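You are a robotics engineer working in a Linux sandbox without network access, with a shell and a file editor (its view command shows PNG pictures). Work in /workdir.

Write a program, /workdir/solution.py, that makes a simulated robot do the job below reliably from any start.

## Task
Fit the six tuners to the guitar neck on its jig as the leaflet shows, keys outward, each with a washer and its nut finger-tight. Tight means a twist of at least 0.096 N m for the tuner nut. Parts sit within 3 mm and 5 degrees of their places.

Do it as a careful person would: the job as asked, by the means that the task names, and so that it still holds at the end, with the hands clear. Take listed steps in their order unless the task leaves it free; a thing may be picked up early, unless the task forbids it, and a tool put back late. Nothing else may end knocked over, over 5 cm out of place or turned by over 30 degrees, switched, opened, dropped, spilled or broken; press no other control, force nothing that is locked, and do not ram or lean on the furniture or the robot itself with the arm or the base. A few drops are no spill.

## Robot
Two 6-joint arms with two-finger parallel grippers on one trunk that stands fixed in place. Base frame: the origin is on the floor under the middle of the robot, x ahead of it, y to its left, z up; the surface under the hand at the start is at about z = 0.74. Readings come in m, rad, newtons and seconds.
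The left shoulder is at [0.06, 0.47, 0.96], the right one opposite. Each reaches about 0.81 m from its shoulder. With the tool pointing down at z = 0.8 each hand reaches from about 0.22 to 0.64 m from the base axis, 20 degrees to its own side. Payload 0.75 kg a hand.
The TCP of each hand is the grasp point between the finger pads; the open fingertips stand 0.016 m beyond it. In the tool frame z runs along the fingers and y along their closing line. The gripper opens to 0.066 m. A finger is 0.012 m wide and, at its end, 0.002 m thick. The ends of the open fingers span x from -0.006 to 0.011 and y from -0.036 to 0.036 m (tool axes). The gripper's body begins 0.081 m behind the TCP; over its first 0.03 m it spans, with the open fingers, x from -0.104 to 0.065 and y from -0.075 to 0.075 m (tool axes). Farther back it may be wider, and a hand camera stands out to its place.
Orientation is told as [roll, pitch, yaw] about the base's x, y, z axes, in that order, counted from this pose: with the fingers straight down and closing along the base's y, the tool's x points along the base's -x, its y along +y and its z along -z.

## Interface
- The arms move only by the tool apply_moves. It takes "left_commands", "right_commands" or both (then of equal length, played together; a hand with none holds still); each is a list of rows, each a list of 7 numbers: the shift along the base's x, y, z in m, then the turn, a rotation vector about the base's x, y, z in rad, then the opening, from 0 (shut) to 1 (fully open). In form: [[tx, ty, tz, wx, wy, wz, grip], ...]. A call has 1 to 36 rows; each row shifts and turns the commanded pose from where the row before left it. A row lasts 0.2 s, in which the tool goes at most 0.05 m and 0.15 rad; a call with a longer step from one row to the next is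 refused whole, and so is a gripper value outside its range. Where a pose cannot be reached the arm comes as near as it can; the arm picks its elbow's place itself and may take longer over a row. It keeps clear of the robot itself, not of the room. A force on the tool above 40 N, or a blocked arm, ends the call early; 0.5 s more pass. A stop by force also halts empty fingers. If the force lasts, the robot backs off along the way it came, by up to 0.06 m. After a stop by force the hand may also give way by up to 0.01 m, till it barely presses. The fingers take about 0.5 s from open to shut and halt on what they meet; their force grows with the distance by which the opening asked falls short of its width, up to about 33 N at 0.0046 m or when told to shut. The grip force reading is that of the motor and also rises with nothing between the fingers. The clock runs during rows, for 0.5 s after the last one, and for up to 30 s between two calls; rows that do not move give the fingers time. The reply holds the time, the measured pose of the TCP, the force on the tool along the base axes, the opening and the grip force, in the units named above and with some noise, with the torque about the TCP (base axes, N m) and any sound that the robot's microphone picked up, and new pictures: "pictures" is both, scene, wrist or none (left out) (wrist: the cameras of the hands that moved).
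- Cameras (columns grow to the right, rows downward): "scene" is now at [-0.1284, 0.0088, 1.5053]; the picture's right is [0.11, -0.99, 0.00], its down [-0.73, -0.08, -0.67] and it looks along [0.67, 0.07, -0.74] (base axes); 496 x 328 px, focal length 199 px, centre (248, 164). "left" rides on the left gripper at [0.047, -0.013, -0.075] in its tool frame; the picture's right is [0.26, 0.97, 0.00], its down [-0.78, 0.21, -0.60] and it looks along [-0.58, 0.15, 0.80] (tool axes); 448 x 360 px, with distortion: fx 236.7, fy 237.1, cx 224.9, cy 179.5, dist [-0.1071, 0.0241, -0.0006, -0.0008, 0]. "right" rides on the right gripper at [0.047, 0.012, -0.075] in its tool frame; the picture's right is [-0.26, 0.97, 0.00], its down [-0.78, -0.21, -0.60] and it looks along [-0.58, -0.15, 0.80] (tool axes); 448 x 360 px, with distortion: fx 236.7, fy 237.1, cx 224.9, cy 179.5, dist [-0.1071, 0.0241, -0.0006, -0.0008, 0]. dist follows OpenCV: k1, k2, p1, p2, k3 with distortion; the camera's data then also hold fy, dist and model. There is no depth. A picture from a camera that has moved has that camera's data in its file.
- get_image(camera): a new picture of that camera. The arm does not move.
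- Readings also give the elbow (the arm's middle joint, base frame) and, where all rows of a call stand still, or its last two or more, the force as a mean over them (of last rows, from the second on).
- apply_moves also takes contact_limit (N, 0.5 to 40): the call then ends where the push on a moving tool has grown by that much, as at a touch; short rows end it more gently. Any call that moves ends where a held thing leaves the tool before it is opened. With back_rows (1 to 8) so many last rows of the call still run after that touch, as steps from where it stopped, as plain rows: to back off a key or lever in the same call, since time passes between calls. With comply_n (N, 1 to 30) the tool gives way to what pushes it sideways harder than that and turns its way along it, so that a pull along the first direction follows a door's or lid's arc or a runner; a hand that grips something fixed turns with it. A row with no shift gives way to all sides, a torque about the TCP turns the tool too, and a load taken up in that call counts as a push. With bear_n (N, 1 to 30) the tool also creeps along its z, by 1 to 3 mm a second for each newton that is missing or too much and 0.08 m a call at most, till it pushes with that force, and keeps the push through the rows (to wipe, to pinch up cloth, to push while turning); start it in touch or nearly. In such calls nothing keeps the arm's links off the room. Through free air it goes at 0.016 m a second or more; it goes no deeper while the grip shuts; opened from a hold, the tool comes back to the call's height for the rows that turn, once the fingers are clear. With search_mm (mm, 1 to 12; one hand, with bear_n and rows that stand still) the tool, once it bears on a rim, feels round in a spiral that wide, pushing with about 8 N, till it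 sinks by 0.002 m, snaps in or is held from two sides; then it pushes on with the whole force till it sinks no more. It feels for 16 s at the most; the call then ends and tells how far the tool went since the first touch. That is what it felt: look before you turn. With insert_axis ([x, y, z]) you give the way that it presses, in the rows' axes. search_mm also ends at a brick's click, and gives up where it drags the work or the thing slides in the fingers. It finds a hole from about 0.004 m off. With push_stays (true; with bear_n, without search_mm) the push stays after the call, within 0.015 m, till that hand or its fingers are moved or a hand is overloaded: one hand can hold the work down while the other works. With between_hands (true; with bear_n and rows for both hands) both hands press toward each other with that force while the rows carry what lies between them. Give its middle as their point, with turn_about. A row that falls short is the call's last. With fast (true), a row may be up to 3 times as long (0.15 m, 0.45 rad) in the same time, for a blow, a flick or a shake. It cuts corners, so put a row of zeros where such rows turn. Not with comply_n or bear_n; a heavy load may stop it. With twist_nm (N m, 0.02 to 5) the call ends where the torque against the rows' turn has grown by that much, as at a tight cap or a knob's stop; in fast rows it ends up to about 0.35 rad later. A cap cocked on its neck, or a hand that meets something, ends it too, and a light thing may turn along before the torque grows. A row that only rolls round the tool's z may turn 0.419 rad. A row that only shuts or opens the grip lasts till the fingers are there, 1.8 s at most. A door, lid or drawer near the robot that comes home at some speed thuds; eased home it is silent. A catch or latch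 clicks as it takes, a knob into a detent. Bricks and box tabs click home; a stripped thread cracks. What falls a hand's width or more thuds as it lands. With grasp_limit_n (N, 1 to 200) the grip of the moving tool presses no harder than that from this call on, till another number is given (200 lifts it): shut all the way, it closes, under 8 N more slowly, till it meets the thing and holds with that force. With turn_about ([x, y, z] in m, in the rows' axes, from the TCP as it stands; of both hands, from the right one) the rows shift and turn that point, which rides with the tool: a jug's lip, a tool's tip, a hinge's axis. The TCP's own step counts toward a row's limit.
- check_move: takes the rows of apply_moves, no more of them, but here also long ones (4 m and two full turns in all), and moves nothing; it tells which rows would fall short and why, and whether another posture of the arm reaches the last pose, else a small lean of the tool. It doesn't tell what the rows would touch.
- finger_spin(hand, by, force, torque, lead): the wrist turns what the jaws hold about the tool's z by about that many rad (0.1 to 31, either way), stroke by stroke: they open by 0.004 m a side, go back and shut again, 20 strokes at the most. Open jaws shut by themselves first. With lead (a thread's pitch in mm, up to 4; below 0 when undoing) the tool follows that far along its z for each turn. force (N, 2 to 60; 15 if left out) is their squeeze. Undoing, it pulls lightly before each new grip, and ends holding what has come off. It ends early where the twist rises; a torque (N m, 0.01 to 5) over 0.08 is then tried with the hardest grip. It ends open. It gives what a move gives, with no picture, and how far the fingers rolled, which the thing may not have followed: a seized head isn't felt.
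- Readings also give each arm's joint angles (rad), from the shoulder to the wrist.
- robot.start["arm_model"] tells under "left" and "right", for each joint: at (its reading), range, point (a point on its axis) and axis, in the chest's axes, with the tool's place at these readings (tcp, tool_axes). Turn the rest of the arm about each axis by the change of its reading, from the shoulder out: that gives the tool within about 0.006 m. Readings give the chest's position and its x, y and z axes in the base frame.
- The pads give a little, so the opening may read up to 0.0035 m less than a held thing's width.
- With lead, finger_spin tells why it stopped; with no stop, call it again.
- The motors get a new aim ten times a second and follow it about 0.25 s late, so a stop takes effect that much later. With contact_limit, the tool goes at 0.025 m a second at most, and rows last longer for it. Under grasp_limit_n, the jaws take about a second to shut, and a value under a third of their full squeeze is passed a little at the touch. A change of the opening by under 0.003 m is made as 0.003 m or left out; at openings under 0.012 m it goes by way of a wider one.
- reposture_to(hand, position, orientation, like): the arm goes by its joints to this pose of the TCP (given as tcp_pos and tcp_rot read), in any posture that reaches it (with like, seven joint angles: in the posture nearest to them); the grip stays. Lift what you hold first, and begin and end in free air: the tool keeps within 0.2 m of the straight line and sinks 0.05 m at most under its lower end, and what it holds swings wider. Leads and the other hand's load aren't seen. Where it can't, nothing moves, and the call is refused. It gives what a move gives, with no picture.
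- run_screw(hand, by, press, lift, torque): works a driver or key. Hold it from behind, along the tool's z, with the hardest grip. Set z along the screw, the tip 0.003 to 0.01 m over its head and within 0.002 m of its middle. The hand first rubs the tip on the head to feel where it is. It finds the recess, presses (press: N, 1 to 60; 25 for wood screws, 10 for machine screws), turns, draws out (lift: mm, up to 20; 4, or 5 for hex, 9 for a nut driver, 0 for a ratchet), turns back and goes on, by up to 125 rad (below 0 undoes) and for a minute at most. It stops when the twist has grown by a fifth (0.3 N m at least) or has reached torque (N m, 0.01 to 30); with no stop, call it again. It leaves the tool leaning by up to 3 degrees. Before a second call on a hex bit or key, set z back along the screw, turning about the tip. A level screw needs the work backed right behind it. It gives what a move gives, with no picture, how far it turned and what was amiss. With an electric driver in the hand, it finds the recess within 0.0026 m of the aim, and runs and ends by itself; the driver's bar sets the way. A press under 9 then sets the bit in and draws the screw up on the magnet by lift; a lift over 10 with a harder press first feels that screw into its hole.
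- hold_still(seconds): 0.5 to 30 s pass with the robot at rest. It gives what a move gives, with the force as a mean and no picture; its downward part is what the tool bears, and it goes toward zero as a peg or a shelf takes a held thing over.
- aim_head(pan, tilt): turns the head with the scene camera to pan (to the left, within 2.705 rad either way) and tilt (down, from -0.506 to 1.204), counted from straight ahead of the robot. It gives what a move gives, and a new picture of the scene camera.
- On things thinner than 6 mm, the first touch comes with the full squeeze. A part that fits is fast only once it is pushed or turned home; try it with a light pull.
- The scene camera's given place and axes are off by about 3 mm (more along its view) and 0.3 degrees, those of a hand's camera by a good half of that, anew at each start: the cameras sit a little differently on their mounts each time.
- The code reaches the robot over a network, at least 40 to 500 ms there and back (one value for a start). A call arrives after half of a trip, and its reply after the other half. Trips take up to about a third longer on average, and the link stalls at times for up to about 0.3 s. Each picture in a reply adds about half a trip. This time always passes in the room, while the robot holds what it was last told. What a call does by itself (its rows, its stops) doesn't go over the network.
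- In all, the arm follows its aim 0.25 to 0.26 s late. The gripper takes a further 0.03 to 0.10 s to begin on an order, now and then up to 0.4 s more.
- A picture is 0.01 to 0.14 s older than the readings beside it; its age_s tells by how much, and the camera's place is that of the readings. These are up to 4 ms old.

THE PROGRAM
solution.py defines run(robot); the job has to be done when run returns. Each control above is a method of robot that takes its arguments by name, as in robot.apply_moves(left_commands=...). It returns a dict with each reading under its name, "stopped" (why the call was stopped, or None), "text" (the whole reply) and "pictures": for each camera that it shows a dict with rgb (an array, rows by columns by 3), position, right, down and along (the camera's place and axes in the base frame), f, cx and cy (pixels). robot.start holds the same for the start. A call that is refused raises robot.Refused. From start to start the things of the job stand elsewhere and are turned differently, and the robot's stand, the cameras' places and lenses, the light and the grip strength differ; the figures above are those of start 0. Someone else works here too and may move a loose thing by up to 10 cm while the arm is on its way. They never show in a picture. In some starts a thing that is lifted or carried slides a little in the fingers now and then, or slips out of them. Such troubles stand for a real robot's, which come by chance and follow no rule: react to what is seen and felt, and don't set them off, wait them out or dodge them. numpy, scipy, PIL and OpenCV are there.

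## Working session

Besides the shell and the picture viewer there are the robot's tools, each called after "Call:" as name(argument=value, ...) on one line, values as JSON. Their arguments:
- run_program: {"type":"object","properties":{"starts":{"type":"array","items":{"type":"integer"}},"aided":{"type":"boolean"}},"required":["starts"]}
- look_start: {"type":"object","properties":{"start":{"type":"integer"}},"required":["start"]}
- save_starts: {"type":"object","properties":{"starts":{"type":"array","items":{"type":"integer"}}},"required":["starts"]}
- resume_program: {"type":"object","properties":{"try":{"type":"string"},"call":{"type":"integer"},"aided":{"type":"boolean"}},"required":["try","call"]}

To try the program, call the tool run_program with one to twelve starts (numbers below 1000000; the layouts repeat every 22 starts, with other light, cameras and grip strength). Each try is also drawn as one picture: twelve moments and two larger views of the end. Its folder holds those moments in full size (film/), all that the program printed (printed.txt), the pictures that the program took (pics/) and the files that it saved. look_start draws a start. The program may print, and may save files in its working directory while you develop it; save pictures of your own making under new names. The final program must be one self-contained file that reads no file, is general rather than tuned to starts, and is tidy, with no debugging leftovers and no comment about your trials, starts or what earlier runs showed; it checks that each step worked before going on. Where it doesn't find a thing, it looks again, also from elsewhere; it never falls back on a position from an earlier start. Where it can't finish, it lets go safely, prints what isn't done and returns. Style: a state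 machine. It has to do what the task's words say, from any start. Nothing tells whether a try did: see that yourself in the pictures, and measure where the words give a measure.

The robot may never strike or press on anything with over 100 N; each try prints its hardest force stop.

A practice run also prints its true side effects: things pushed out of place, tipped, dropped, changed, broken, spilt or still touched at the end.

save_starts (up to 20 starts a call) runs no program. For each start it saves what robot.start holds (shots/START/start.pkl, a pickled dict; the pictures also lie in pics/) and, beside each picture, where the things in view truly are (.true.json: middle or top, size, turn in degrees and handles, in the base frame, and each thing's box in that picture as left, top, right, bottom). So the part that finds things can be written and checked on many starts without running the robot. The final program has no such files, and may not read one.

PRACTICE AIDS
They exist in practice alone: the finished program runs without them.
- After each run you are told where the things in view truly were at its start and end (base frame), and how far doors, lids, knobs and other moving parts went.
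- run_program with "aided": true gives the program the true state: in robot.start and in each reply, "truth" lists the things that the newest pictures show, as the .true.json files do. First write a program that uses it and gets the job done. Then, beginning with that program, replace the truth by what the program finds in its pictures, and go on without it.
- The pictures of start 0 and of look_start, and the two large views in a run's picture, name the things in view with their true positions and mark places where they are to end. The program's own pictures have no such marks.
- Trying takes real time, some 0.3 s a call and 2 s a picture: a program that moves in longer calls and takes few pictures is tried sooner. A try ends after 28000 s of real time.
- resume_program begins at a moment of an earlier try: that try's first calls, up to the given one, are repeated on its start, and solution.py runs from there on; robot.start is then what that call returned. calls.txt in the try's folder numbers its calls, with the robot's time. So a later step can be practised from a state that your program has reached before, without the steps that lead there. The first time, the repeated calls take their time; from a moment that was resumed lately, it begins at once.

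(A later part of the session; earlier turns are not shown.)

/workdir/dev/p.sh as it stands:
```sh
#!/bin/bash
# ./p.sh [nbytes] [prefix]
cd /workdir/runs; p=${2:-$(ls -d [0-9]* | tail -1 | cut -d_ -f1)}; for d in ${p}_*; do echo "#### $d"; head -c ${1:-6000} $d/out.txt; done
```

```bash
cd /workdir/dev; wc -l src/* *.py *.sh; cat b.sh q.sh; cat devtail.py; cat main.py
```

```text
   164 src/00_base.py
    47 src/05_gripper.py
   217 src/10_hand.py
   188 src/20_view.py
   102 src/30_fingers_plate.py
   105 src/40_tuner.py
    29 src/45_neck.py
    73 src/50_board.py
    43 src/60_room.py
   184 src/70_job.py
   174 src/71_tuners.py
   109 src/72_neck.py
   115 src/74_rings.py
   118 src/76_nuts.py
     9 src/80_recover.py
     0 src/90_run.py
    12 a1.py
    10 a10.py
     9 a11.py
    22 a12.py
    19 a2.py
    18 a3.py
     6 a4.py
    51 a5.py
     7 a6.py
    27 a7.py
    15 a8.py
    43 a9.py
    37 arm0.py
     5 b1.py
     8 c1.py
     6 c10.py
     6 c11.py
    14 c12.py
     9 c13.py
    12 c14.py
     9 c15.py
    17 c16.py
    14 c2.py
     6 c3.py
    26 c4.py
     9 c5.py
     3 c6.py
    39 c7.py
     8 c8.py
     4 c9.py
     6 d1.py
    16 d10.py
    19 d11.py
     7 d12.py
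    15 d2.py
    17 d3.py
    10 d4.py
    18 d5.py
     6 d6.py
    11 d7.py
     9 d8.py
    27 d9.py
    87 devtail.py
    15 e1.py
    23 e2.py
    25 e3.py
    28 e4.py
    12 e5.py
    18 e6.py
    16 e7.py
    33 e8.py
    24 e9.py
    40 f1.py
    26 f2.py
    11 f3.py
    22 f4.py
    31 f5.py
    21 g1.py
    83 geo.py
    10 h1.py
    22 kin.py
    16 lay.py
    10 lg.py
     3 main.py
    11 main2.py
     5 main3.py
    17 mont.py
     7 mv.py
     4 n1.py
     4 n2.py
    13 n3.py
     6 n4.py
     1 par.py
    18 plot.py
     4 pre.py
    23 pre2.py
    23 r1.py
    14 r2.py
    18 r3.py
    13 rep.py
    27 s1.py
    14 s2.py
    16 s3.py
    40 vis0.py
    39 w1.py
    30 w10.py
    27 w11.py
    29 w12.py
    28 w13.py
    27 w14.py
    39 w15.py
     7 w1v.py
    16 w2.py
    26 w3.py
    24 w4.py
    23 w5.py
    49 w6.py
    20 w7.py
    21 w8.py
    20 w9.py
    30 xlib.py
    21 z1.py
    21 z2.py
     6 b.sh
     3 p.sh
     2 q.sh
  3671 total
#!/bin/bash
# ./b.sh [-r run call] files...
cd /workdir/dev; R=""
if [ "$1" = "-r" ]; then R=$(python3 -c "
import base64;print('import base64\nRESUME=(%d,base64.b64decode(%r))'%($3,base64.b64encode(open('/workdir/runs/$2/ck/$3.pkl','rb').read()).decode()))"); shift 3; fi
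(cat src/*.py devtail.py; echo "$R"; cat "$@") > ../solution.py; python3 -m py_compile ../solution.py
#!/bin/bash
/workdir/dev/p.sh ${1:-9000} $2 | sed -E 's/([0-9]\.[0-9]{3})[0-9]+/\1/g; s/  +/ /g; s/\[ /[/g'


# ---- development only
import pickle, time, sys, os, traceback
np.set_printoptions(suppress=True, linewidth=200, precision=2, legacy='1.25')
class Logged:
    def __init__(s, robot, base=0):
        s.r = robot; s.start = robot.start; s.Refused = robot.Refused; s.log = [('start', {}, robot.start)]; s.last=robot.start; s.base=base
    @property
    def n(s): return s.base+len(s.log)-1
    def __getattr__(s, n):
        if n.startswith('__'): raise AttributeError(n)
        def f(**k):
            o = getattr(s.r, n)(**k); s.log.append((n, k, o))
            if 'time' in o: s.last=o
            if o.get('stopped'): print('   [%d] %s stopped: %s' % (s.n, n, o['stopped'][:130]))
            extra=[l[:170] for l in o.get('text','').split('\n') if any(w in l for w in ('sound','heard','click','thud','crack','left the','out of reach'))]
            if extra: print('   [%d]' % s.n, extra)
            return o
        return f
    def save(s, n='log.pkl'): pickle.dump(s.log, open(n, 'wb'))
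VIEWS=[]
trace=print
_look=Hand.look
def look(self):
    v=_look(self); v.n=len(self.robot.log)-1
    VIEWS.append(dict(n=v.n,hand=self.name,pose=v.pose,tool=v.tool,joints=v.joints,opening=v.opening,tag=TAG[0])); return v
Hand.look=look
TAG=[None]
class _P(pickle.Pickler):
    def persistent_id(s,o):
        if isinstance(o,Logged): return 'robot'
class _U(pickle.Unpickler):
    def persistent_load(s,i): return s.robot
    def find_class(s,m,n):
        return globals()[n] if n in globals() and isinstance(globals()[n],type) and globals()[n].__module__==Job.__module__ else super().find_class(m,n)
def plain(o):
    if isinstance(o,Logged): return ('@robot',)
    if isinstance(o,Hand): return ('@hand',o.name)
    if isinstance(o,Ring): return ('@ring',o.name)
    if type(o) in (list,tuple): return type(o)(plain(x) for x in o)
    if type(o) is dict: return {k:plain(x) for k,x in o.items()}
    if type(o).__module__==Job.__module__: return ('@obj',type(o).__name__,plain(vars(o)))
    return o
def unplain(o,job):
    if type(o) is tuple and o and isinstance(o[0],str):
        if o[0]=='@robot': return job.robot
        if o[0]=='@ring': return WASHER if o[1]=='washer' else NUT
        if o[0]=='@hand': return job.H[o[1]]
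        if o[0]=='@obj': x=globals()[o[1]].__new__(globals()[o[1]]); vars(x).update(unplain(o[2],job)); return x
    if type(o) in (list,tuple): return type(o)(unplain(x,job) for x in o)
    if type(o) is dict: return {k:unplain(x,job) for k,x in o.items()}
    return o
def checkpoint(job,name):
    os.makedirs('ck',exist_ok=True)
    hands={h.name:plain({k:v for k,v in vars(h).items() if k!='reply'}) for h in job.hands}
    pickle.dump((name,hands,plain({k:v for k,v in vars(job).items() if k not in ('H','trouble')})),open('ck/%d.pkl'%job.robot.n,'wb'))
def restore(robot,blob):
    name,hands,state=pickle.loads(blob); job=Job.__new__(Job); job.robot=robot; job.H={h:Hand.__new__(Hand) for h in hands}
    for h in hands: vars(job.H[h]).update(unplain(hands[h],job))
    vars(job).update(unplain(state,job)); return job,name
RESUME=None
STOP_AT=None
def truths(robot,name):
    for e in robot.log[::-1]:
        if e[2].get('truth'): return [t for t in e[2]['truth'] if t['name']==name]
    return []
def dev(f):
    def run(robot):
        robot=Logged(robot,RESUME[0] if RESUME else 0)
        out=sys.stdout; sys.stdout=open('out.txt','w',buffering=1)
        try:
            if RESUME: job,name=restore(robot,RESUME[1])
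            else: job,name=Job(robot),'find_things'
            f(job,name)
        except Exception:
            traceback.print_exc(file=sys.stdout)
        finally: robot.save(); pickle.dump(VIEWS,open('views.pkl','wb'))
    return run
def drive(job,name,until=None):
    state=getattr(job,name)
    while state and state.__name__!=until:
        TAG[0]=state.__name__; checkpoint(job,state.__name__); print('== %s [%d]'%(state.__name__,job.robot.n))
        try: state=state()
        except (Trouble,job.robot.Refused) as t:
            print('!! TROUBLE',type(t).__name__,t,'[%d]'%job.robot.n); job.trouble=t; state=job.recover
    if state: checkpoint(job,state.__name__); print('== %s [%d] (held)'%(state.__name__,job.robot.n))
@dev
def run(job,name):
    drive(job,name)
```

```bash
cd /workdir/dev; cat src/00_base.py src/05_gripper.py src/10_hand.py
```

```text
"""Fit six tuners, washers and nuts to a guitar neck on its jig."""

import cv2
import numpy as np
from scipy.ndimage import map_coordinates
from scipy.optimize import least_squares
from scipy.spatial import ConvexHull
from scipy.spatial.transform import Rotation

MM = 0.001
DEG = np.pi / 180
UP = np.array([0.0, 0.0, 1.0])
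TABLE = 0.74


class Trouble(Exception):
    """A step could not be carried out."""


class Lost(Trouble):
    """The part is no longer between the fingers."""


# ---------------------------------------------------------------- geometry

def norm(v, axis=None):
    return np.linalg.norm(v, axis=axis)


def unit(v):
    return v / np.maximum(np.linalg.norm(v, axis=-1, keepdims=True), 1e-12)


def wrap(angle, period=2 * np.pi):
    return (angle + period / 2) % period - period / 2


def rot_z(a):
    c, s = np.cos(a), np.sin(a)
    return np.array([[c, -s, 0], [s, c, 0], [0, 0, 1.0]])


def rot_y(a):
    c, s = np.cos(a), np.sin(a)
    return np.array([[c, 0, s], [0, 1.0, 0], [-s, 0, c]])


def rot(vector):
    return cv2.Rodrigues(np.asarray(vector, float))[0]


def rotvec(matrix):
    return Rotation.from_matrix(matrix).as_rotvec()


def frame(R=np.eye(3), p=(0, 0, 0)):
    T = np.eye(4)
    T[:3, :3], T[:3, 3] = R, p
    return T


def flat(p, yaw=0.0):
    return frame(rot_z(yaw), p)


def inverse(T):
    return frame(T[:3, :3].T, -T[:3, :3].T @ T[:3, 3])


def place(T, points):
    return np.asarray(points, float) @ T[:3, :3].T + T[:3, 3]


def moved(T, shift):
    T = T.copy()
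    T[..., :3, 3] += shift
    return T


def raised(T, height):
    return moved(T, UP * height)


def turned(T, R, about):
    return frame(R @ T[:3, :3], about + R @ (T[:3, 3] - about))


def yaw_of(T):
    return np.arctan2(T[1, 0], T[0, 0])


def heading(T):
    """A tool pose's yaw, whatever its lean."""
    return np.arctan2(-T[0, 1], T[1, 1])


def tilt_of(T):
    return np.arccos(np.clip(T[2, 2], -1, 1))


def angle_between(A, B):
    return norm(rotvec(A[:3, :3] @ B[:3, :3].T))


def between(start, goal, step=0.02):
    """Poses along the straight line from start to goal, the start left out."""
    shift, turn = goal[:3, 3] - start[:3, 3], rotvec(goal[:3, :3] @ start[:3, :3].T)
    count = int(max(norm(shift) / step, norm(turn) / 0.1) + 0.99)
    return [frame(rot(turn * k) @ start[:3, :3], start[:3, 3] + shift * k) for k in np.arange(1, count + 1) / max(count, 1)]


def attitude(yaw, lean):
    """Tool axes; a positive lean turns the hand camera towards looking straight down."""
    return rot_z(yaw) @ rot_y(np.pi + lean)


def tool_at(point, R, held=(0, 0, 0)):
    """The tool pose with axes R that puts the tool-frame point `held` at `point`."""
    return frame(R, np.asarray(point) - R @ np.asarray(held, float))


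def rectangle(x0, x1, y0, y1):
    return np.array([[x0, y0], [x1, y0], [x1, y1], [x0, y1]])


def circle(centre, radius, count):
    """Points, tangents and outward normals round a level circle."""
    angles = np.arange(count) * 2 * np.pi / count
    normals = np.c_[np.cos(angles), np.sin(angles), np.zeros(count)]
    return np.asarray(centre) + normals * radius, np.cross(UP, normals), normals


def polygon(corners, z, spacing, trim=0.12):
    """Points, tangents and outward normals along an anticlockwise polygon at the level z."""
    corners = np.c_[np.asarray(corners, float), np.full(len(corners), z)]
    points, tangents = [], []
    for a, b in zip(corners, np.roll(corners, -1, 0)):
        ks = np.linspace(trim, 1 - trim, max(int(norm(b - a) / spacing), 2))[:, None]
        points.append(a + (b - a) * ks)
        tangents.append(np.tile(unit(b - a), (len(ks), 1)))
    tangents = np.vstack(tangents)
    return np.vstack(points), tangents, np.cross(tangents, UP)


def joined(parts):
    return [np.vstack(column) for column in zip(*parts)]


def prism(corners, z0, z1):
    return np.array([[x, y, z] for x, y in np.asarray(corners)[:, :2] for z in (z0, z1)])


def cylinder(radius, z0, z1):
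    return prism(circle((0, 0, 0), radius, 12)[0], z0, z1)


def lattice(xs, ys, zs):
    return np.stack(np.meshgrid(xs, ys, zs, indexing="ij"), -1).reshape(-1, 3)


def steps(low, high, step):
    return np.linspace(low, high, int(np.ceil((high - low) / step)) + 1)


# ---------------------------------------------------------------- the gripper's shape (tool frame)

TIP_X, TIP_Z = (-0.0025, 0.0094), 0.0152
PAD = np.array([0.0034, 0, 0.0092])
FULL_OPENING, FULL_GRIP = 0.066, 200
HAND_BODY = [prism(rectangle(-0.035, 0.035, -0.080, 0.080), -0.2, -0.060),
             prism(rectangle(0.030, 0.067, -0.040, 0.040), -0.105, -0.075),
             prism(rectangle(-0.110, -0.030, -0.040, 0.040), -0.145, -0.092)]


def tips_at(point, yaw, lean):
    """The tool pose with the pads either side of the upright through the point, and the fingers' lowest corner level with it."""
    return tool_at(point + UP * 0.006 * (np.cos(lean) + abs(np.sin(lean))), attitude(yaw, lean), PAD)


def finger_hull(side, opening):
    half = opening / 2
    corners = []
    for back, low, high, thick in ((0, 0, 0, 0.003), (0.02, -0.0072, 0.0035, 0.0115), (0.045, -0.0165, 0.011, 0.024),
                                   (0.066, -0.0245, 0.019, 0.045)):
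        corners += [[x, side * (half + y), TIP_Z - back]
                    for x in (TIP_X[0] + low, TIP_X[1] + high) for y in (0.109 * back, thick)]
    return np.array(corners)


class Shape:
    """The gripper at one opening, as convex solids."""

    def __init__(self, opening):
        solids = [finger_hull(-1, opening), finger_hull(1, opening), *HAND_BODY]
        self.corners = np.vstack(solids)
        self.faces = [np.unique(ConvexHull(solid).equations.round(6), axis=0) for solid in solids]

    def lowest(self, T):
        return place(T, self.corners)[:, 2].min()

    def clearance(self, T, points):
        """The least gap to the table and to the given points; negative where they overlap."""
        local = place(inverse(T), points)
        local = local[(np.abs(local - [-0.02, 0, -0.09]) < [0.105, 0.095, 0.125]).all(1)]
        gaps = [(local @ faces[:, :3].T + faces[:, 3]).max(1).min(initial=0.015) for faces in self.faces]
        return min(self.lowest(T) - TABLE, *gaps)


OPEN_HAND = Shape(FULL_OPENING)


# ---------------------------------------------------------------- arms

UPPER_ARM, FOREARM, WRIST_TO_TCP = 0.30594, 0.300, 0.1997
CREEP = 0.07
STAND_FRONT, STAND_TOP = 0.167, 0.824
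LEAFLET_SIZE, LEAFLET_SLOPE = (0.21, 0.265), 0.45
CLEAR_LEVEL = TABLE + 0.075


class Hand:
    """One arm: its kinematics, its calibration and moves that allow for joint friction.

    `joints` are the angles as the motors read them; poses are true ones, with the calibration
    applied. `slack` is how far each joint's aim is ahead of the joint.
    """

    def __init__(self, robot, name):
        self.robot, self.name = robot, name
        start = robot.start
        self.shoulder = np.add(start["arm_model"][name]["point"][1], start["chest position"])
        self.offsets, self.shift, self.tip = np.zeros(6), np.zeros(3), np.zeros(3)
        self.slack = np.zeros(6)
        self.grip = 1.0
        self.leaflet = None
        self.note(start)
        self.given_mount = inverse(self.forward(self.joints)) @ camera_pose(start["pictures"][name])
        self.mount = self.given_mount

    def forward(self, q):
        upper = rot_z(q[0]) @ rot_y(q[1])
        fore = upper @ rot_y(q[2])
        R = fore @ rot_z(q[3]) @ rot_y(q[4]) @ rot_z(q[5])
        return frame(R, self.shoulder + UPPER_ARM * upper[:, 2] + FOREARM * fore[:, 2] + WRIST_TO_TCP * R[:, 2])

    def backward(self, T):
        """The joint angles for a pose, or for each of a stack of poses."""
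        x, y, z = np.moveaxis(T[..., :3, 3] - WRIST_TO_TCP * T[..., :3, 2] - self.shoulder, -1, 0)
        elbow = np.arccos(np.clip((x * x + y * y + z * z - UPPER_ARM ** 2 - FOREARM ** 2) / (2 * UPPER_ARM * FOREARM), -1, 1))
        waist = np.arctan2(y, x)
        lift = np.arctan2(np.hypot(x, y), z) - np.arctan2(FOREARM * np.sin(elbow), UPPER_ARM + FOREARM * np.cos(elbow))
        fore = Rotation.from_euler("ZY", np.stack([waist, lift + elbow], -1).reshape(-1, 2)).inv().as_matrix()
        M = fore.reshape(T[..., :3, :3].shape) @ T[..., :3, :3]
        return np.stack([waist, lift, elbow, np.arctan2(M[..., 1, 2], M[..., 0, 2]), np.arccos(np.clip(M[..., 2, 2], -1, 1)),
                         np.arctan2(M[..., 2, 1], -M[..., 2, 0])], -1)

    def jacobian(self, q):
        upper = rot_z(q[0]) @ rot_y(q[1])
        fore = upper @ rot_y(q[2])
        T = self.forward(q)
        elbow = self.shoulder + UPPER_ARM * upper[:, 2]
        wrist = elbow + FOREARM * fore[:, 2]
        axes = np.array([UP, upper[:, 1], upper[:, 1], fore[:, 2], (fore @ rot_z(q[3]))[:, 1], T[:3, 2]])
        arms = T[:3, 3] - np.array([self.shoulder, self.shoulder, elbow, wrist, wrist, wrist])
        return np.vstack([np.cross(axes, arms).T, axes.T])

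    def pose_at(self, q):
        return moved(self.forward(q + self.offsets), self.shift) @ flat(self.tip)

    def joints_for(self, T):
        return self.backward(moved(T @ flat(-self.tip), -self.shift)) - self.offsets

    @property
    def pose(self):
        return self.pose_at(self.joints)

    def margin(self, T):
        """How far (roughly in rad) a pose, or each of a stack, lies inside the arm's range."""
        waist, lift, elbow, twist, bend, roll = np.moveaxis(self.joints_for(T), -1, 0)
        span = UPPER_ARM * np.sin(lift) + FOREARM * np.sin(lift + elbow)
        return np.min([elbow - 0.42, (1.4 - lift) * 2, (span - 0.2) * 8, 2.95 - np.abs(roll), 1.9 - np.abs(twist),
                       bend - 0.27, 2.05 - bend, 1.0 - waist * np.sign(self.shoulder[1])], axis=0)

    def friction(self, q):
        return np.array([6.3, 6.0 + 9.5 * np.sin(max(q[1], 0)), 8.3, 2.2, 2.2, 5.2]) * 0.001

    def aim_for(self, q, slack):
        """The commanded pose that holds the joints at q against gravity."""
        span = UPPER_ARM * np.sin(q[1]) + FOREARM * np.sin(q[1] + q[2])
        return self.forward(q + slack + [0, -0.045 * span, 0, 0, 0, 0])

    def note(self, reply):
        R = Rotation.from_euler("xyz", reply[self.name + "_tcp_rot"]).as_matrix() @ rot_y(np.pi)
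        self.joints = self.backward(frame(R, reply[self.name + "_tcp_pos"]))
        self.opening = reply[self.name + "_opening"]
        self.reply = reply
        return reply

    def send(self, rows, **options):
        rows = np.array(rows, float)
        rows[:, :6] = np.diff(np.round(np.cumsum(rows[:, :6], 0), 4), axis=0, prepend=0)
        for first in range(0, len(rows), 36):
            chunk = rows[first:first + 36].tolist()
            reply = self.note(self.robot.apply_moves(**{self.name + "_commands": chunk}, **options))
            if reply["stopped"]:
                self.slack = np.zeros(6)
                if "left the tool" in reply["stopped"]:
                    raise Lost("a part slipped out of the fingers")
                break
        return reply

    def rows_through(self, poses, pace=1.0, since=None):
        """Rows that take the tool through the poses, with each joint's friction taken up ahead.

        While something holds the tool back, the rows must go on from the pose last asked for, `since`.
        """
        q, rows = self.joints if since is None else self.joints_for(since), []
        aim = self.aim_for(q, self.slack)
        for T in poses:
            target = self.joints_for(T)
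            limit = self.friction(target) * 0.9
            self.slack = np.clip(self.slack + 6 * (target - q), -limit, limit)
            new = self.aim_for(target, self.slack)
            shift, turn = new[:3, 3] - aim[:3, 3], rotvec(new[:3, :3] @ aim[:3, :3].T)
            parts = int(max(norm(shift) / (0.045 * pace), norm(turn) / (0.145 * pace))) + 1
            rows += [[*shift / parts, *turn / parts, self.grip]] * parts
            q, aim = target, new
        return rows

    def follow(self, poses, pace=1.0, since=None, **options):
        return self.send(self.rows_through(poses, pace, since), **options)

    def go(self, goal, step=0.02, **options):
        """Go to the goal in a straight line."""
        return self.follow(between(self.pose, goal, step) or [goal], **options)

    def allows(self, T):
        """Whether the robot would let the tool go from here to the pose."""
        aim, new = self.aim_for(self.joints, self.slack), self.aim_for(self.joints_for(T), 0)
        row = [*(new - aim)[:3, 3], *rotvec(new[:3, :3] @ aim[:3, :3].T), self.grip]
        return "short" not in self.robot.check_move(**{self.name + "_commands": [np.round(row, 4).tolist()]})["text"]

    def swing(self, start, goal):
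        """Poses from start to goal: the wrist goes straight and the hand's joints turn evenly."""
        a, b = self.joints_for(start), self.joints_for(goal)
        wrists = [T[:3, 3] - WRIST_TO_TCP * T[:3, 2] for T in (start, goal)]
        count = int(max(norm(goal[:3, 3] - start[:3, 3]) / 0.035, (norm((b - a)[3:]) + abs(b[0] - a[0])) / 0.125)) + 1
        poses = []
        for k in np.arange(1, count + 1) / count:
            T = self.pose_at(a + (b - a) * k)
            T[:3, 3] = wrists[0] + (wrists[1] - wrists[0]) * k + WRIST_TO_TCP * T[:3, 2]
            T[2, 3] = start[2, 3] + (goal[2, 3] - start[2, 3]) * k
            poses.append(T)
        return poses

    def keep_off(self, T, height):
        """The pose lifted over the height and over the robot's stand, and drawn back from the leaflet."""
        T = raised(T, max(height - OPEN_HAND.lowest(T), 0))
        if self.leaflet is not None:
            x, y, z = place(inverse(self.leaflet) @ T, OPEN_HAND.corners).T
            depth = (x - LEAFLET_SLOPE * z + 0.02)[(np.abs(y) < LEAFLET_SIZE[0] + 0.03) & (z < LEAFLET_SIZE[1] + 0.03)]
            T = moved(T, -self.leaflet[:3, 0] * depth.max(initial=0))
        x, _, z = place(T, OPEN_HAND.corners).T
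        return raised(T, (STAND_TOP + 0.02 - z[x < STAND_FRONT + 0.02]).max(initial=0))

    def travel(self, goal, height=CLEAR_LEVEL, **options):
        """Rise until the gripper is over the height, cross over and come down on the goal."""
        here = self.pose
        top, over = self.keep_off(here, height), self.keep_off(goal, height)
        poses = between(here, top) + [self.keep_off(T, height) for T in self.swing(top, over)] + between(over, goal, 0.012)
        return self.follow(poses, **options)

    def nudge(self, shift, held=(0, 0, 0), **options):
        """One small straight step, sized so that the tool-frame point `held` moves by `shift` in spite of friction."""
        q, J = self.joints, self.jacobian(self.joints)
        to_joints, limit = np.linalg.inv(J)[:, :3], self.friction(q) * 0.92
        to_point = J[:3] + np.cross(J[3:].T, self.pose[:3, :3] @ held).T

        def motion(step):
            lead = self.slack + to_joints @ step
            return lead - np.clip(lead, -limit, limit) * (1 - CREEP)

        step = np.array(shift, float)
        for _ in range(80):
            step += 0.6 * (shift - to_point @ motion(step))
        step = np.round(step * min(1, 0.03 / max(norm(step), 1e-9)), 4)
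        lead, expected = self.slack + to_joints @ step, motion(step)
        reply = self.send([[*step, 0, 0, 0, self.grip]], **options)
        if not reply["stopped"]:
            self.slack = np.clip(lead - 0.65 * expected - 0.35 * (self.joints - q), -limit, limit)
        return reply

    def error(self, goal, held):
        return place(goal, held) - place(self.pose, held)

    def settle(self, goal, held=(0, 0, 0), across=0.4 * MM, height=0.8 * MM, angle=0.7 * DEG, tries=14):
        """Bring the tool-frame point `held` to where the goal pose has it."""
        for _ in range(3):
            if angle_between(goal, self.pose) > angle:
                self.go(goal)
        for _ in range(tries):
            e = self.error(goal, held)
            if norm(e[:2]) < across and abs(e[2]) < height:
                return True
            if abs(e[2]) < height / 2:
                e[2] = 0
            self.nudge(e * 0.9, held)
        return False

    def straddle(self, goal, width, tolerance):
        """Settle with the jaws narrowed round a part. Moving them shakes the joints, so the place is checked after that."""
        for k in range(8):
            self.settle(goal, PAD, across=0.5 * MM, height=0.7 * MM, angle=1.5 * DEG if k == 0 else np.pi, tries=8)
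            self.set_opening(width + (0.0045, 0.008)[k % 2])
            if (np.abs(self.error(goal, PAD) @ rot_z(heading(goal))) < tolerance).all():
                break

    def set_opening(self, width, **options):
        self.grip = float(np.clip(width / FULL_OPENING, 0, 1))
        return self.send([[0, 0, 0, 0, 0, 0, self.grip]], **options)

    def look(self):
        """A picture from the hand camera, with the camera's calibrated pose."""
        picture = self.robot.get_image(camera=self.name)["pictures"][self.name]
        self.joints = self.backward(camera_pose(picture) @ inverse(self.given_mount))
        return View(picture, self)
```

```bash
cd /workdir/dev; cat src/20_view.py src/30_fingers_plate.py src/40_tuner.py
```

```text
# ---------------------------------------------------------------- pictures

def camera_pose(picture):
    u, _, vt = np.linalg.svd(np.array([picture["right"], picture["down"], picture["along"]], float).T)
    return frame(u @ vt, picture["position"])


def sample(image, uv):
    if image.ndim == 3:
        return np.stack([sample(channel, uv) for channel in cv2.split(image)], -1)
    return map_coordinates(image, [uv[..., 1], uv[..., 0]], order=1, cval=np.nan)


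class View:
    """A picture together with its camera's pose and lens."""

    def __init__(self, picture, hand=None):
        self.rgb = picture["rgb"].astype(np.float32)
        self.red, self.green, self.blue = cv2.split(self.rgb)
        self.grey = self.rgb.mean(2)
        self.focal = np.array([picture["f"], picture.get("fy", picture["f"])])
        self.centre = np.array([picture["cx"], picture["cy"]])
        self.lens = np.array(picture.get("dist", np.zeros(5)), float)
        self.hidden = np.zeros(self.grey.shape, np.uint8)
        self.pose = camera_pose(picture)
        if hand:
            self.joints, self.opening, self.tool = hand.joints, hand.opening, hand.pose
            self.pose = self.tool @ hand.mount
            for side in (-1, 1):
                self.hide(place(self.tool, finger_hull(side, self.opening)), 2)

    @property
    def eye(self):
        return self.pose[:3, 3]

    def project(self, points):
        local = (np.asarray(points) - self.eye) @ self.pose[:3, :3]
        depth = np.maximum(local[..., 2], MM)
        x, y = local[..., 0] / depth, local[..., 1] / depth
        r2 = np.minimum(x * x + y * y, 3)
        k1, k2, p1, p2, k3 = self.lens
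        gain = 1 + r2 * (k1 + r2 * (k2 + r2 * k3))
        return np.stack([x * gain + 2 * p1 * x * y + p2 * (r2 + 2 * x * x),
                         y * gain + p1 * (r2 + 2 * y * y) + 2 * p2 * x * y], -1) * self.focal + self.centre

    def at_height(self, uv, z):
        """Where the rays through the pixels meet the level z."""
        matrix = np.array([[self.focal[0], 0, self.centre[0]], [0, self.focal[1], self.centre[1]], [0, 0, 1]])
        xy = cv2.undistortPoints(np.asarray(uv, float).reshape(-1, 1, 2), matrix, self.lens).reshape(-1, 2)
        rays = np.c_[xy, np.ones(len(xy))] @ self.pose[:3, :3].T
        return self.eye + rays * ((z - self.eye[2]) / np.minimum(rays[:, 2], -1e-3))[:, None]

    def silhouette(self, points, margin=0):
        mask = np.zeros_like(self.hidden)
        hull = cv2.convexHull(np.round(np.clip(self.project(points), -2000, 2000) * 8).astype(np.int32))
        cv2.fillConvexPoly(mask, hull, 1, shift=3)
        return cv2.dilate(mask, np.ones((2 * margin + 1,) * 2, np.uint8)) if margin else mask

    def hide(self, points, margin=0):
        """Leave out the part of the picture that a convex body covers."""
        self.hidden |= self.silhouette(points, margin)

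    def open_at(self, uv):
        return sample(self.hidden.astype(np.float32), uv) < 0.01

    def plan(self, image, T, half, step):
        """The image as seen from above on the xy plane of T; NaN where it is hidden."""
        xs, ys = (np.arange(-round(h / step), round(h / step) + 1) * step for h in half)
        grid = np.stack(np.meshgrid(xs, ys, [0.0], indexing="ij"), -1)[:, :, 0]
        uv = self.project(place(T, grid))
        return np.where(self.open_at(uv), sample(image, uv), np.nan)


class Edges:
    """Points on a thing's outline, across which a grey image brightens along `normals`, or a colour image changes."""

    def __init__(self, image, points, tangents, normals, step, weight=1.0, check=None):
        self.image, self.points, self.tangents, self.normals = image, points, tangents, normals
        self.step, self.weight, self.check = step, weight, check

    def measure(self, view, T, radius):
        """Search the picture across each projected point for the edge; gives the hits."""
        uv = view.project(place(T, self.points))
        along = unit(view.project(place(T, self.points + self.tangents * 1e-4)) - uv)
        across = along[:, ::-1] * [1, -1]
        outward = view.project(place(T, self.points + self.normals * 1e-4)) - uv
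        across *= np.sign((outward * across).sum(1))[:, None]
        offsets = np.arange(-radius - 1.5, radius + 1.51, 0.5)
        profile = sample(self.image, uv[:, None] + across[:, None] * offsets[:, None])
        rise = profile[:, 4:] - profile[:, :-4]
        rise = np.nan_to_num(norm(rise, 2) if rise.ndim == 3 else rise, nan=-999)
        best = np.clip(rise.argmax(1), 1, rise.shape[1] - 2)
        before, peak, after = (rise[np.arange(len(rise)), best + k] for k in (-1, 0, 1))
        offset = offsets[best + 2] + 0.25 * (before - after) / np.minimum(before - 2 * peak + after, -1e-6)
        good = (peak > self.step) & (peak >= np.maximum(before, after)) & (np.minimum(before, after) > -900)
        hits = uv + across * np.where(good, offset, 0)[:, None]
        visible = view.open_at(uv)
        good &= visible & view.open_at(hits)
        if self.check:
            good &= self.check(hits, across)
        return self.points[good], hits[good], across[good], np.full(good.sum(), self.weight), visible.sum()


class Fit:
    """The pose at which a thing's outline matches a picture, near a guess with the given spread along `axes`."""

    def __init__(self, view, outline, guess, spread, radii=(6, 4, 2.5, 1.5), axes=np.eye(3)):
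        x = np.zeros(6)

        def pose(x):
            return frame(rot(axes @ x[3:]) @ guess[:3, :3], guess[:3, 3] + axes @ x[:3])

        def misses(x):
            return ((view.project(place(pose(x), points)) - hits) * across).sum(1)

        for radius in radii:
            found = [edges.measure(view, pose(x), radius) for edges in outline(view, pose(x))]
            points, hits, across, weights = (np.concatenate([f[k] for f in found]) for k in range(4))
            scale = max(0.4, radius / 4)
            for _ in range(4):
                miss = misses(x)
                J = np.stack([(misses(x + 1e-6 * e) - miss) / 1e-6 for e in np.eye(6)], 1)
                w = weights / (1 + (miss / scale) ** 2) / (2 * scale) ** 2
                information = J.T @ (J * w[:, None])
                x = x - np.linalg.solve(information + np.diag(spread ** -2), J.T @ (w * miss) + x / spread ** 2)
        self.pose = pose(x)
        self.count = int((np.abs(misses(x)) < 0.8).sum())
        self.share = self.count / max(sum(f[4] for f in found), 1)


def best_fit(view, outline, guesses, freedom):
    return max((Fit(view, outline, guess, freedom, (3, 2, 1.5, 1.5)) for guess in guesses), key=lambda fit: fit.count)


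def around(guess, reach, step=1.5 * MM):
    """The guess shifted level over a round grid."""
    shifts = lattice(*[np.arange(-(reach // step), reach // step + 1) * step] * 2, [0])
    return [moved(guess, shift) for shift in shifts if norm(shift) < reach + step / 2]


def spread(across, height, tilt, yaw):
    return np.array([across * MM, across * MM, height * MM, tilt * DEG, tilt * DEG, yaw * DEG])


def facing(view, T, points, normals):
    """Which of the upright walls under these points the camera sees."""
    return ((place(inverse(T), view.eye) - points) * normals).sum(1) > 0


class Pattern:
    """What a level thing looks like from above: polygons that are bright (+), dark (-) or either (0)."""

    def __init__(self, step, *layers):
        self.step = step
        cells = np.ceil(np.abs(np.vstack([corners[:, :2] for corners, _ in layers])).max(0) / step).astype(int)
        self.half, values = cells * step, np.zeros(2 * cells + 1, np.float32)
        for corners, value in layers:
            cv2.fillPoly(values, [np.round((corners[:, :2] / step + cells)[:, ::-1] * 8).astype(np.int32)], value, shift=3)
        self.values = np.where(values > 0, values / values[values > 0].sum(), values / -values[values < 0].sum())

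    def search(self, view, image, guess, reach, yaws):
        """The best pose within reach of the guess, and how well it matches (up to 1)."""
        matches = []
        for yaw in yaws:
            T = guess @ flat((0, 0, 0), yaw * DEG)
            plan = np.ma.masked_invalid(view.plan(image, T, self.half + reach, self.step))
            plan = plan.filled(plan.mean() if plan.count() else 0).astype(np.float32)
            contrast, mean, power = (cv2.matchTemplate(values, weights / 2, cv2.TM_CCORR) for values, weights in
                                     ((plan, self.values), (plan, np.abs(self.values)), (plan ** 2, np.abs(self.values))))
            scores = contrast / np.sqrt(np.maximum(power - mean ** 2, 0) + 150)
            shift = np.unravel_index(scores.argmax(), scores.shape) - (np.array(scores.shape) - 1) / 2
            matches.append((T @ flat([*shift * self.step, 0]), float(scores.max())))
        return max(matches, key=lambda match: match[1])


def grown(corners, margin):
    return corners + np.sign(corners - corners.mean(0)) * margin


def disc(centre, radius):
    return circle((*centre[:2], 0), radius, 16)[0]


def level(T, z):
    """The pose set upright at the height z."""
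    return flat([*T[:2, 3], z], yaw_of(T))


# ---------------------------------------------------------------- the fingers in the picture

def finger_outline(view, _):
    back, across = np.linspace(0.002, 0.04, 14), np.linspace(0.2, 0.8, 7)
    (left, right), half, parts = (-0.002, 0.0074), view.opening / 2, []
    for side in (-1, 1):
        parts += [(np.c_[left - 0.3775 * back, side * (half + 0.109 * back), TIP_Z - back],
                   np.tile([0.3775, -side * 0.109, 1], (14, 1)), np.tile([-1, 0, 0], (14, 1))),
                  (np.c_[left + (right - left) * across, np.full(7, side * half), np.full(7, TIP_Z)],
                   np.tile([1, 0, 0], (7, 1)), np.tile([0, 0, 1], (7, 1))),
                  (np.c_[right + 0.0002 + 0.211 * back, side * (half + 0.0031 + 0.405 * back), TIP_Z - back][:7],
                   np.tile([-0.211, -side * 0.405, 1], (7, 1)), np.tile([0.3, side, 0], (7, 1)))]
    return [Edges(view.rgb.max(2), *joined(parts), 10)]


# ---------------------------------------------------------------- the jig

PLATE_TOP, POCKET_DEPTH = 0.756, 0.004
PLATE = rectangle(-0.0431, 0.0431, -0.077, 0.073)
POCKET = rectangle(-0.01025, 0.01025, -0.0113, 0.0113)
SEATS = np.array([[x, y, 0] for y in (0.038, 0, -0.038) for x in (0.025, -0.025)])
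JIG_POINTS = np.vstack([lattice(steps(-0.07, 0.07, 0.007), steps(-0.09, 0.085, 0.007), [-0.004]),
                        lattice(steps(-0.043, 0.043, 0.005), steps(-0.077, 0.073, 0.005), [0]),
                        lattice(steps(-0.048, 0.048, 0.008), steps(0.085, 0.56, 0.008), [-0.004]),
                        lattice(steps(-0.048, 0.048, 0.008), steps(0.48, 0.54, 0.008), [0.01, 0.03])])
PLATE_PATTERN = Pattern(MM, (grown(PLATE, 0.011), -1), (PLATE, 1), *[(POCKET + seat[:2], -3) for seat in SEATS])
LEAFLET_PATTERN = Pattern(4 * MM, (rectangle(-0.02, 0.02, -0.28, 0.28), -1), (rectangle(0, 0.02, -0.225, 0.225), 0),
                          (rectangle(0, 0.02, -0.205, 0.205), 1))


def is_red(view):
    return (view.red > 1.9 * view.green) & (view.red > 1.9 * view.blue) & (view.red > 60)


def plate_outline(view, T):
    parts = [polygon(PLATE, 0, 0.004, 0.03)]
    for seat in SEATS:
        points, tangents, normals = polygon(POCKET + seat[:2], 0, 0.003)
        parts.append((points, tangents, -normals))
    points, tangents, normals = joined(parts)
    wall = facing(view, T, points, normals)
    redness, red = view.red - 1.45 * view.green, is_red(view).astype(np.float32)

    def red_inside(hits, across):
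        return sample(red, hits + 3 * across) > 0.5

    return [Edges(redness, points[k], tangents[k], -normals[k], 12, weight, red_inside)
            for k, weight in ((~wall, 1.0), (wall, 0.01))]


def locate_plate(view, guess):
    """The plate's pose in a hand picture whose camera may be a few centimetres and degrees off."""
    rough, _ = PLATE_PATTERN.search(view, is_red(view) * 100.0, guess, 0.05, np.arange(-10, 11, 2.5))
    return Fit(view, plate_outline, rough, spread(20, 20, 8, 8), (12, 9, 6, 4, 2.5, 1.5, 1.5))


def find_leaflet(scene, plate):
    """The middle of the leaflet's lower edge, with x pointing to its back."""
    return LEAFLET_PATTERN.search(scene, scene.blue, level(moved(plate, [0.17, 0.2, 0]), TABLE), np.array([0.11, 0.2]),
                                  np.arange(-25, 26, 2))


def fit_mount(hand, views):
    """The camera's place on the hand, from where the fingers show in its pictures."""
    view = views[0]
    view.rgb = np.sort([v.rgb for v in views], axis=0)[-2]
    view.hidden[:] = 0
    view.pose = hand.given_mount
    tries = [Fit(view, finger_outline, flat(shift), spread(6, 6, 0.15, 0.15), (12, 9, 6, 4, 2.5, 1.5))
             for shift in np.vstack([np.zeros(3), np.eye(3), -np.eye(3)]) * 0.003]
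    fit = max(tries, key=lambda f: f.count)
    return inverse(fit.pose) @ hand.given_mount, fit.share


def calibrate(sightings, plate):
    """Solve for each arm's joint offsets and for the plate's pose.

    sightings: for each hand a list of (joints, the plate's pose in the camera frame).
    """
    hands = list(sightings)
    mounts = [hand.mount for hand in hands]
    prior = np.r_[[0.008, 0.008, 2 * DEG], np.tile(np.r_[[0.03, 0.015, 0.015, 0.08, 0.04, 0.04], [0.002] * 3,
                                                         [0.3 * MM] * 3, [0.2 * DEG] * 3], len(hands))]

    def apply(x):
        for hand, mount, own in zip(hands, mounts, x[3:].reshape(len(hands), -1)):
            hand.offsets, hand.shift, hand.tip = own[:6], own[6:9], own[9:12]
            hand.mount = turned(mount, rot(own[12:]), np.array([0, 0, TIP_Z]))
        return moved(plate, [x[0], x[1], 0]) @ flat((0, 0, 0), x[2])

    def misses(x):
        T, out = apply(x), []
        for hand in hands:
            for joints, seen in sightings[hand]:
                S = hand.pose_at(joints) @ hand.mount @ seen
                out += [(S[:3, 3] - T[:3, 3]) / (0.4 * MM), rotvec(S[:3, :3] @ T[:3, :3].T) / (0.15 * DEG)]
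        return np.concatenate(out + [x / prior])

    solution = least_squares(misses, np.zeros(len(prior)), x_scale=prior, loss="soft_l1", f_scale=2)
    return apply(solution.x), np.sqrt(np.mean(solution.fun ** 2))


# ---------------------------------------------------------------- the tuners
# A tuner's frame stands at the foot of its post, with the key along +x.

PINCH = np.array([0.003, 0, 0.008])
BODY, BODY_TOP = rectangle(-0.0096, 0.0096, -0.0106, 0.0106), 0.0114
BUSH_RADIUS, BUSH_TOP, POST_RADIUS, POST_TOP = 0.0049, 0.033, 0.0028, 0.0433
KEY_MIDDLE, KEY_TOP = 0.0307, 0.011
KEY = np.array([[KEY_MIDDLE + 0.0083 * np.sign(c) * abs(c) ** 0.725, 0.01055 * np.sign(s) * abs(s) ** 0.725]
                for c, s in circle((0, 0, 0), 1, 28)[0][:, :2]])
TUNER_BASE_POINTS = np.vstack([lattice(steps(-0.01, 0.01, 0.004), steps(-0.011, 0.011, 0.004), [0.012]),
                               lattice(steps(0.022, 0.039, 0.004), steps(-0.0105, 0.0105, 0.004), [KEY_TOP])])
TUNER_POINTS = np.vstack([TUNER_BASE_POINTS, cylinder(BUSH_RADIUS, 0.018, 0.024), cylinder(BUSH_RADIUS, 0.028, BUSH_TOP),
                          cylinder(POST_RADIUS, 0.038, POST_TOP)])


def in_sight(view, T, points, solids, margin=1):
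    """Which of the points lie clear of the solids' outlines in the picture."""
    cover = sum(view.silhouette(place(T, solid), margin) for solid in solids).astype(np.float32)
    return sample(cover, view.project(place(T, points))) < 0.01


def tuner_outline(view, T):
    points, tangents, normals = polygon(KEY, KEY_TOP, 1, 0.25)
    wall = facing(view, T, points, normals)
    parts = [((points, tangents, normals), ~wall, 1.0), ((points, tangents, normals), wall, 0.3),
             (polygon(BODY, BODY_TOP, 0.0015), True, 0.6)]
    solids = [cylinder(BUSH_RADIUS, BODY_TOP, BUSH_TOP), cylinder(POST_RADIUS, BUSH_TOP, POST_TOP),
              prism(rectangle(0.01, 0.0225, -0.002, 0.002), 0.007, 0.011)]
    edges = []
    for (points, tangents, normals), chosen, weight in parts:
        keep = chosen & in_sight(view, T, points, solids)
        edges.append(Edges(view.blue, points[keep], tangents[keep], -normals[keep], 10, weight))
    return edges


def flanks(view, T, centre, radius, low, high):
    """The two lines along which the camera's rays graze an upright cylinder."""
    aside = np.cross(UP, unit((place(inverse(T), view.eye) - centre) * [1, 1, 0]))
    axis = centre + steps(low, high, 0.0007)[:, None] * UP
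    return joined([(axis + side * radius, np.tile(UP, (len(axis), 1)), np.tile(side, (len(axis), 1))) for side in (aside, -aside)])


def post_edges(view, T, foot=np.zeros(3)):
    return joined([circle(foot + UP * POST_TOP, POST_RADIUS - 0.0004, 20), flanks(view, T, foot, POST_RADIUS, 0.036, POST_TOP - MM)])


def posts_outline(view, T):
    return [Edges(view.rgb, *joined([post_edges(view, T, seat - UP * POCKET_DEPTH) for seat in SEATS]), 14)]


def whole_tuner_outline(view, T):
    return tuner_outline(view, T) + [Edges(view.rgb, *post_edges(view, T), 14, 0.6)]


def tuner_in_hand(view, guess):
    """The pose of a tuner pinched by its bush; the pads leave it free only along their faces."""
    pads = np.c_[np.cross(view.tool[:3, 1], UP), view.tool[:3, 1], UP]
    freedom = np.r_[np.array([2, 0.2, 2]) * MM, np.array([0.4, 4, 6]) * DEG]
    pinch = place(view.tool, PINCH)
    loose = Fit(view, whole_tuner_outline, guess, freedom, (4, 3, 2, 1.5, 1.5), pads)
    if loose.share > 0.6 and norm(loose.pose[:3, 3] - guess[:3, 3]) < 1.3 * MM and angle_between(loose.pose, guess) < 3.5 * DEG:
        return Fit(view, whole_tuner_outline, guess, spread(0.7, 0.2, 0.7, 2), (3, 2, 1.5, 1.5))
    guesses = [turned(raised(guess, drop * MM), rot(pads[:, 1] * swing * DEG) @ rot_z(yaw * DEG), pinch)
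               for drop in (0, -4) for swing in (-10, 0, 10) for yaw in (-12, 0, 12)]
    return max([loose] + [Fit(view, whole_tuner_outline, T, freedom, (8, 5, 3, 2, 1.5), pads) for T in guesses],
               key=lambda fit: fit.share * np.sqrt(fit.count))


def sits_flat(view, seat):
    """Whether the tuner stands upright in its pocket rather than with an edge on the rim."""
    upright, *cocked = [Fit(view, whole_tuner_outline, seat @ frame(rot(axis * 11 * DEG), UP * 0.002 * norm(axis)),
                            spread(0.7, 0.5, 2, 2), (4, 3, 2, 1.5, 1.5))
                        for axis in (np.zeros(3), *circle((0, 0, 0), 1, 8)[0])]
    trace("sits", upright.count, round(upright.share, 2), round(max(fit.share for fit in cocked), 2))
    return upright.share > max(0.45, max(fit.share for fit in cocked) - 0.08)


def find_tuners(view):
    """Fits of the upright tuners that a hand picture shows well."""
    step, half = 0.0015, 0.3
    below = flat([*view.eye[:2], TABLE + KEY_TOP])
    plan = view.plan(view.blue, below, (half, half), step)
    light = np.log(np.nan_to_num(plan, nan=np.nanmedian(plan)) + 8).astype(np.float32)
    round_spot = cv2.getStructuringElement(cv2.MORPH_ELLIPSE, (9, 9))
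    solid = cv2.morphologyEx(light, cv2.MORPH_OPEN, round_spot)
    raised_spots = cv2.morphologyEx(solid, cv2.MORPH_TOPHAT, cv2.getStructuringElement(cv2.MORPH_ELLIPSE, (19, 19)))
    _, _, stats, centres = cv2.connectedComponentsWithStats((raised_spots > 0.35).astype(np.uint8))
    probes = np.array([[x, y, BODY_TOP] for x in (-0.007, 0, 0.007) for y in (-0.008, 0.008)]
                      + [[x, 0, KEY_TOP] for x in (0.013, 0.016, 0.019)])
    gaps = np.array([[x, y, KEY_TOP] for x in (0.014, 0.018) for y in (-0.009, -0.006, 0.006, 0.009)])
    fits = []
    for area, centre in zip(stats[1:, 4] * step ** 2, centres[1:]):
        key = place(below, [*(centre[::-1] * step - half), -KEY_TOP])
        if not 1.5e-4 < area < 6e-4 or norm(key[:2] - view.eye[:2]) > 1.6 * (view.eye[2] - TABLE):
            continue

        def contrast(T):
            on, off = (np.nan_to_num(sample(view.blue, view.project(place(T, p)))) for p in (probes, gaps))
            return np.sqrt(on).mean() - np.sqrt(off).mean()

        guess = max((flat(key, yaw) @ flat([-KEY_MIDDLE, 0, 0]) for yaw in np.arange(0, 360, 5) * DEG), key=contrast)
        fit = Fit(view, tuner_outline, guess, spread(4, 1.0, 0.3, 10), (3, 2.5, 1.5, 1.5))
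        if fit.share > 0.66 and fit.count > 42:
            fits.append(fit)
    return fits
```

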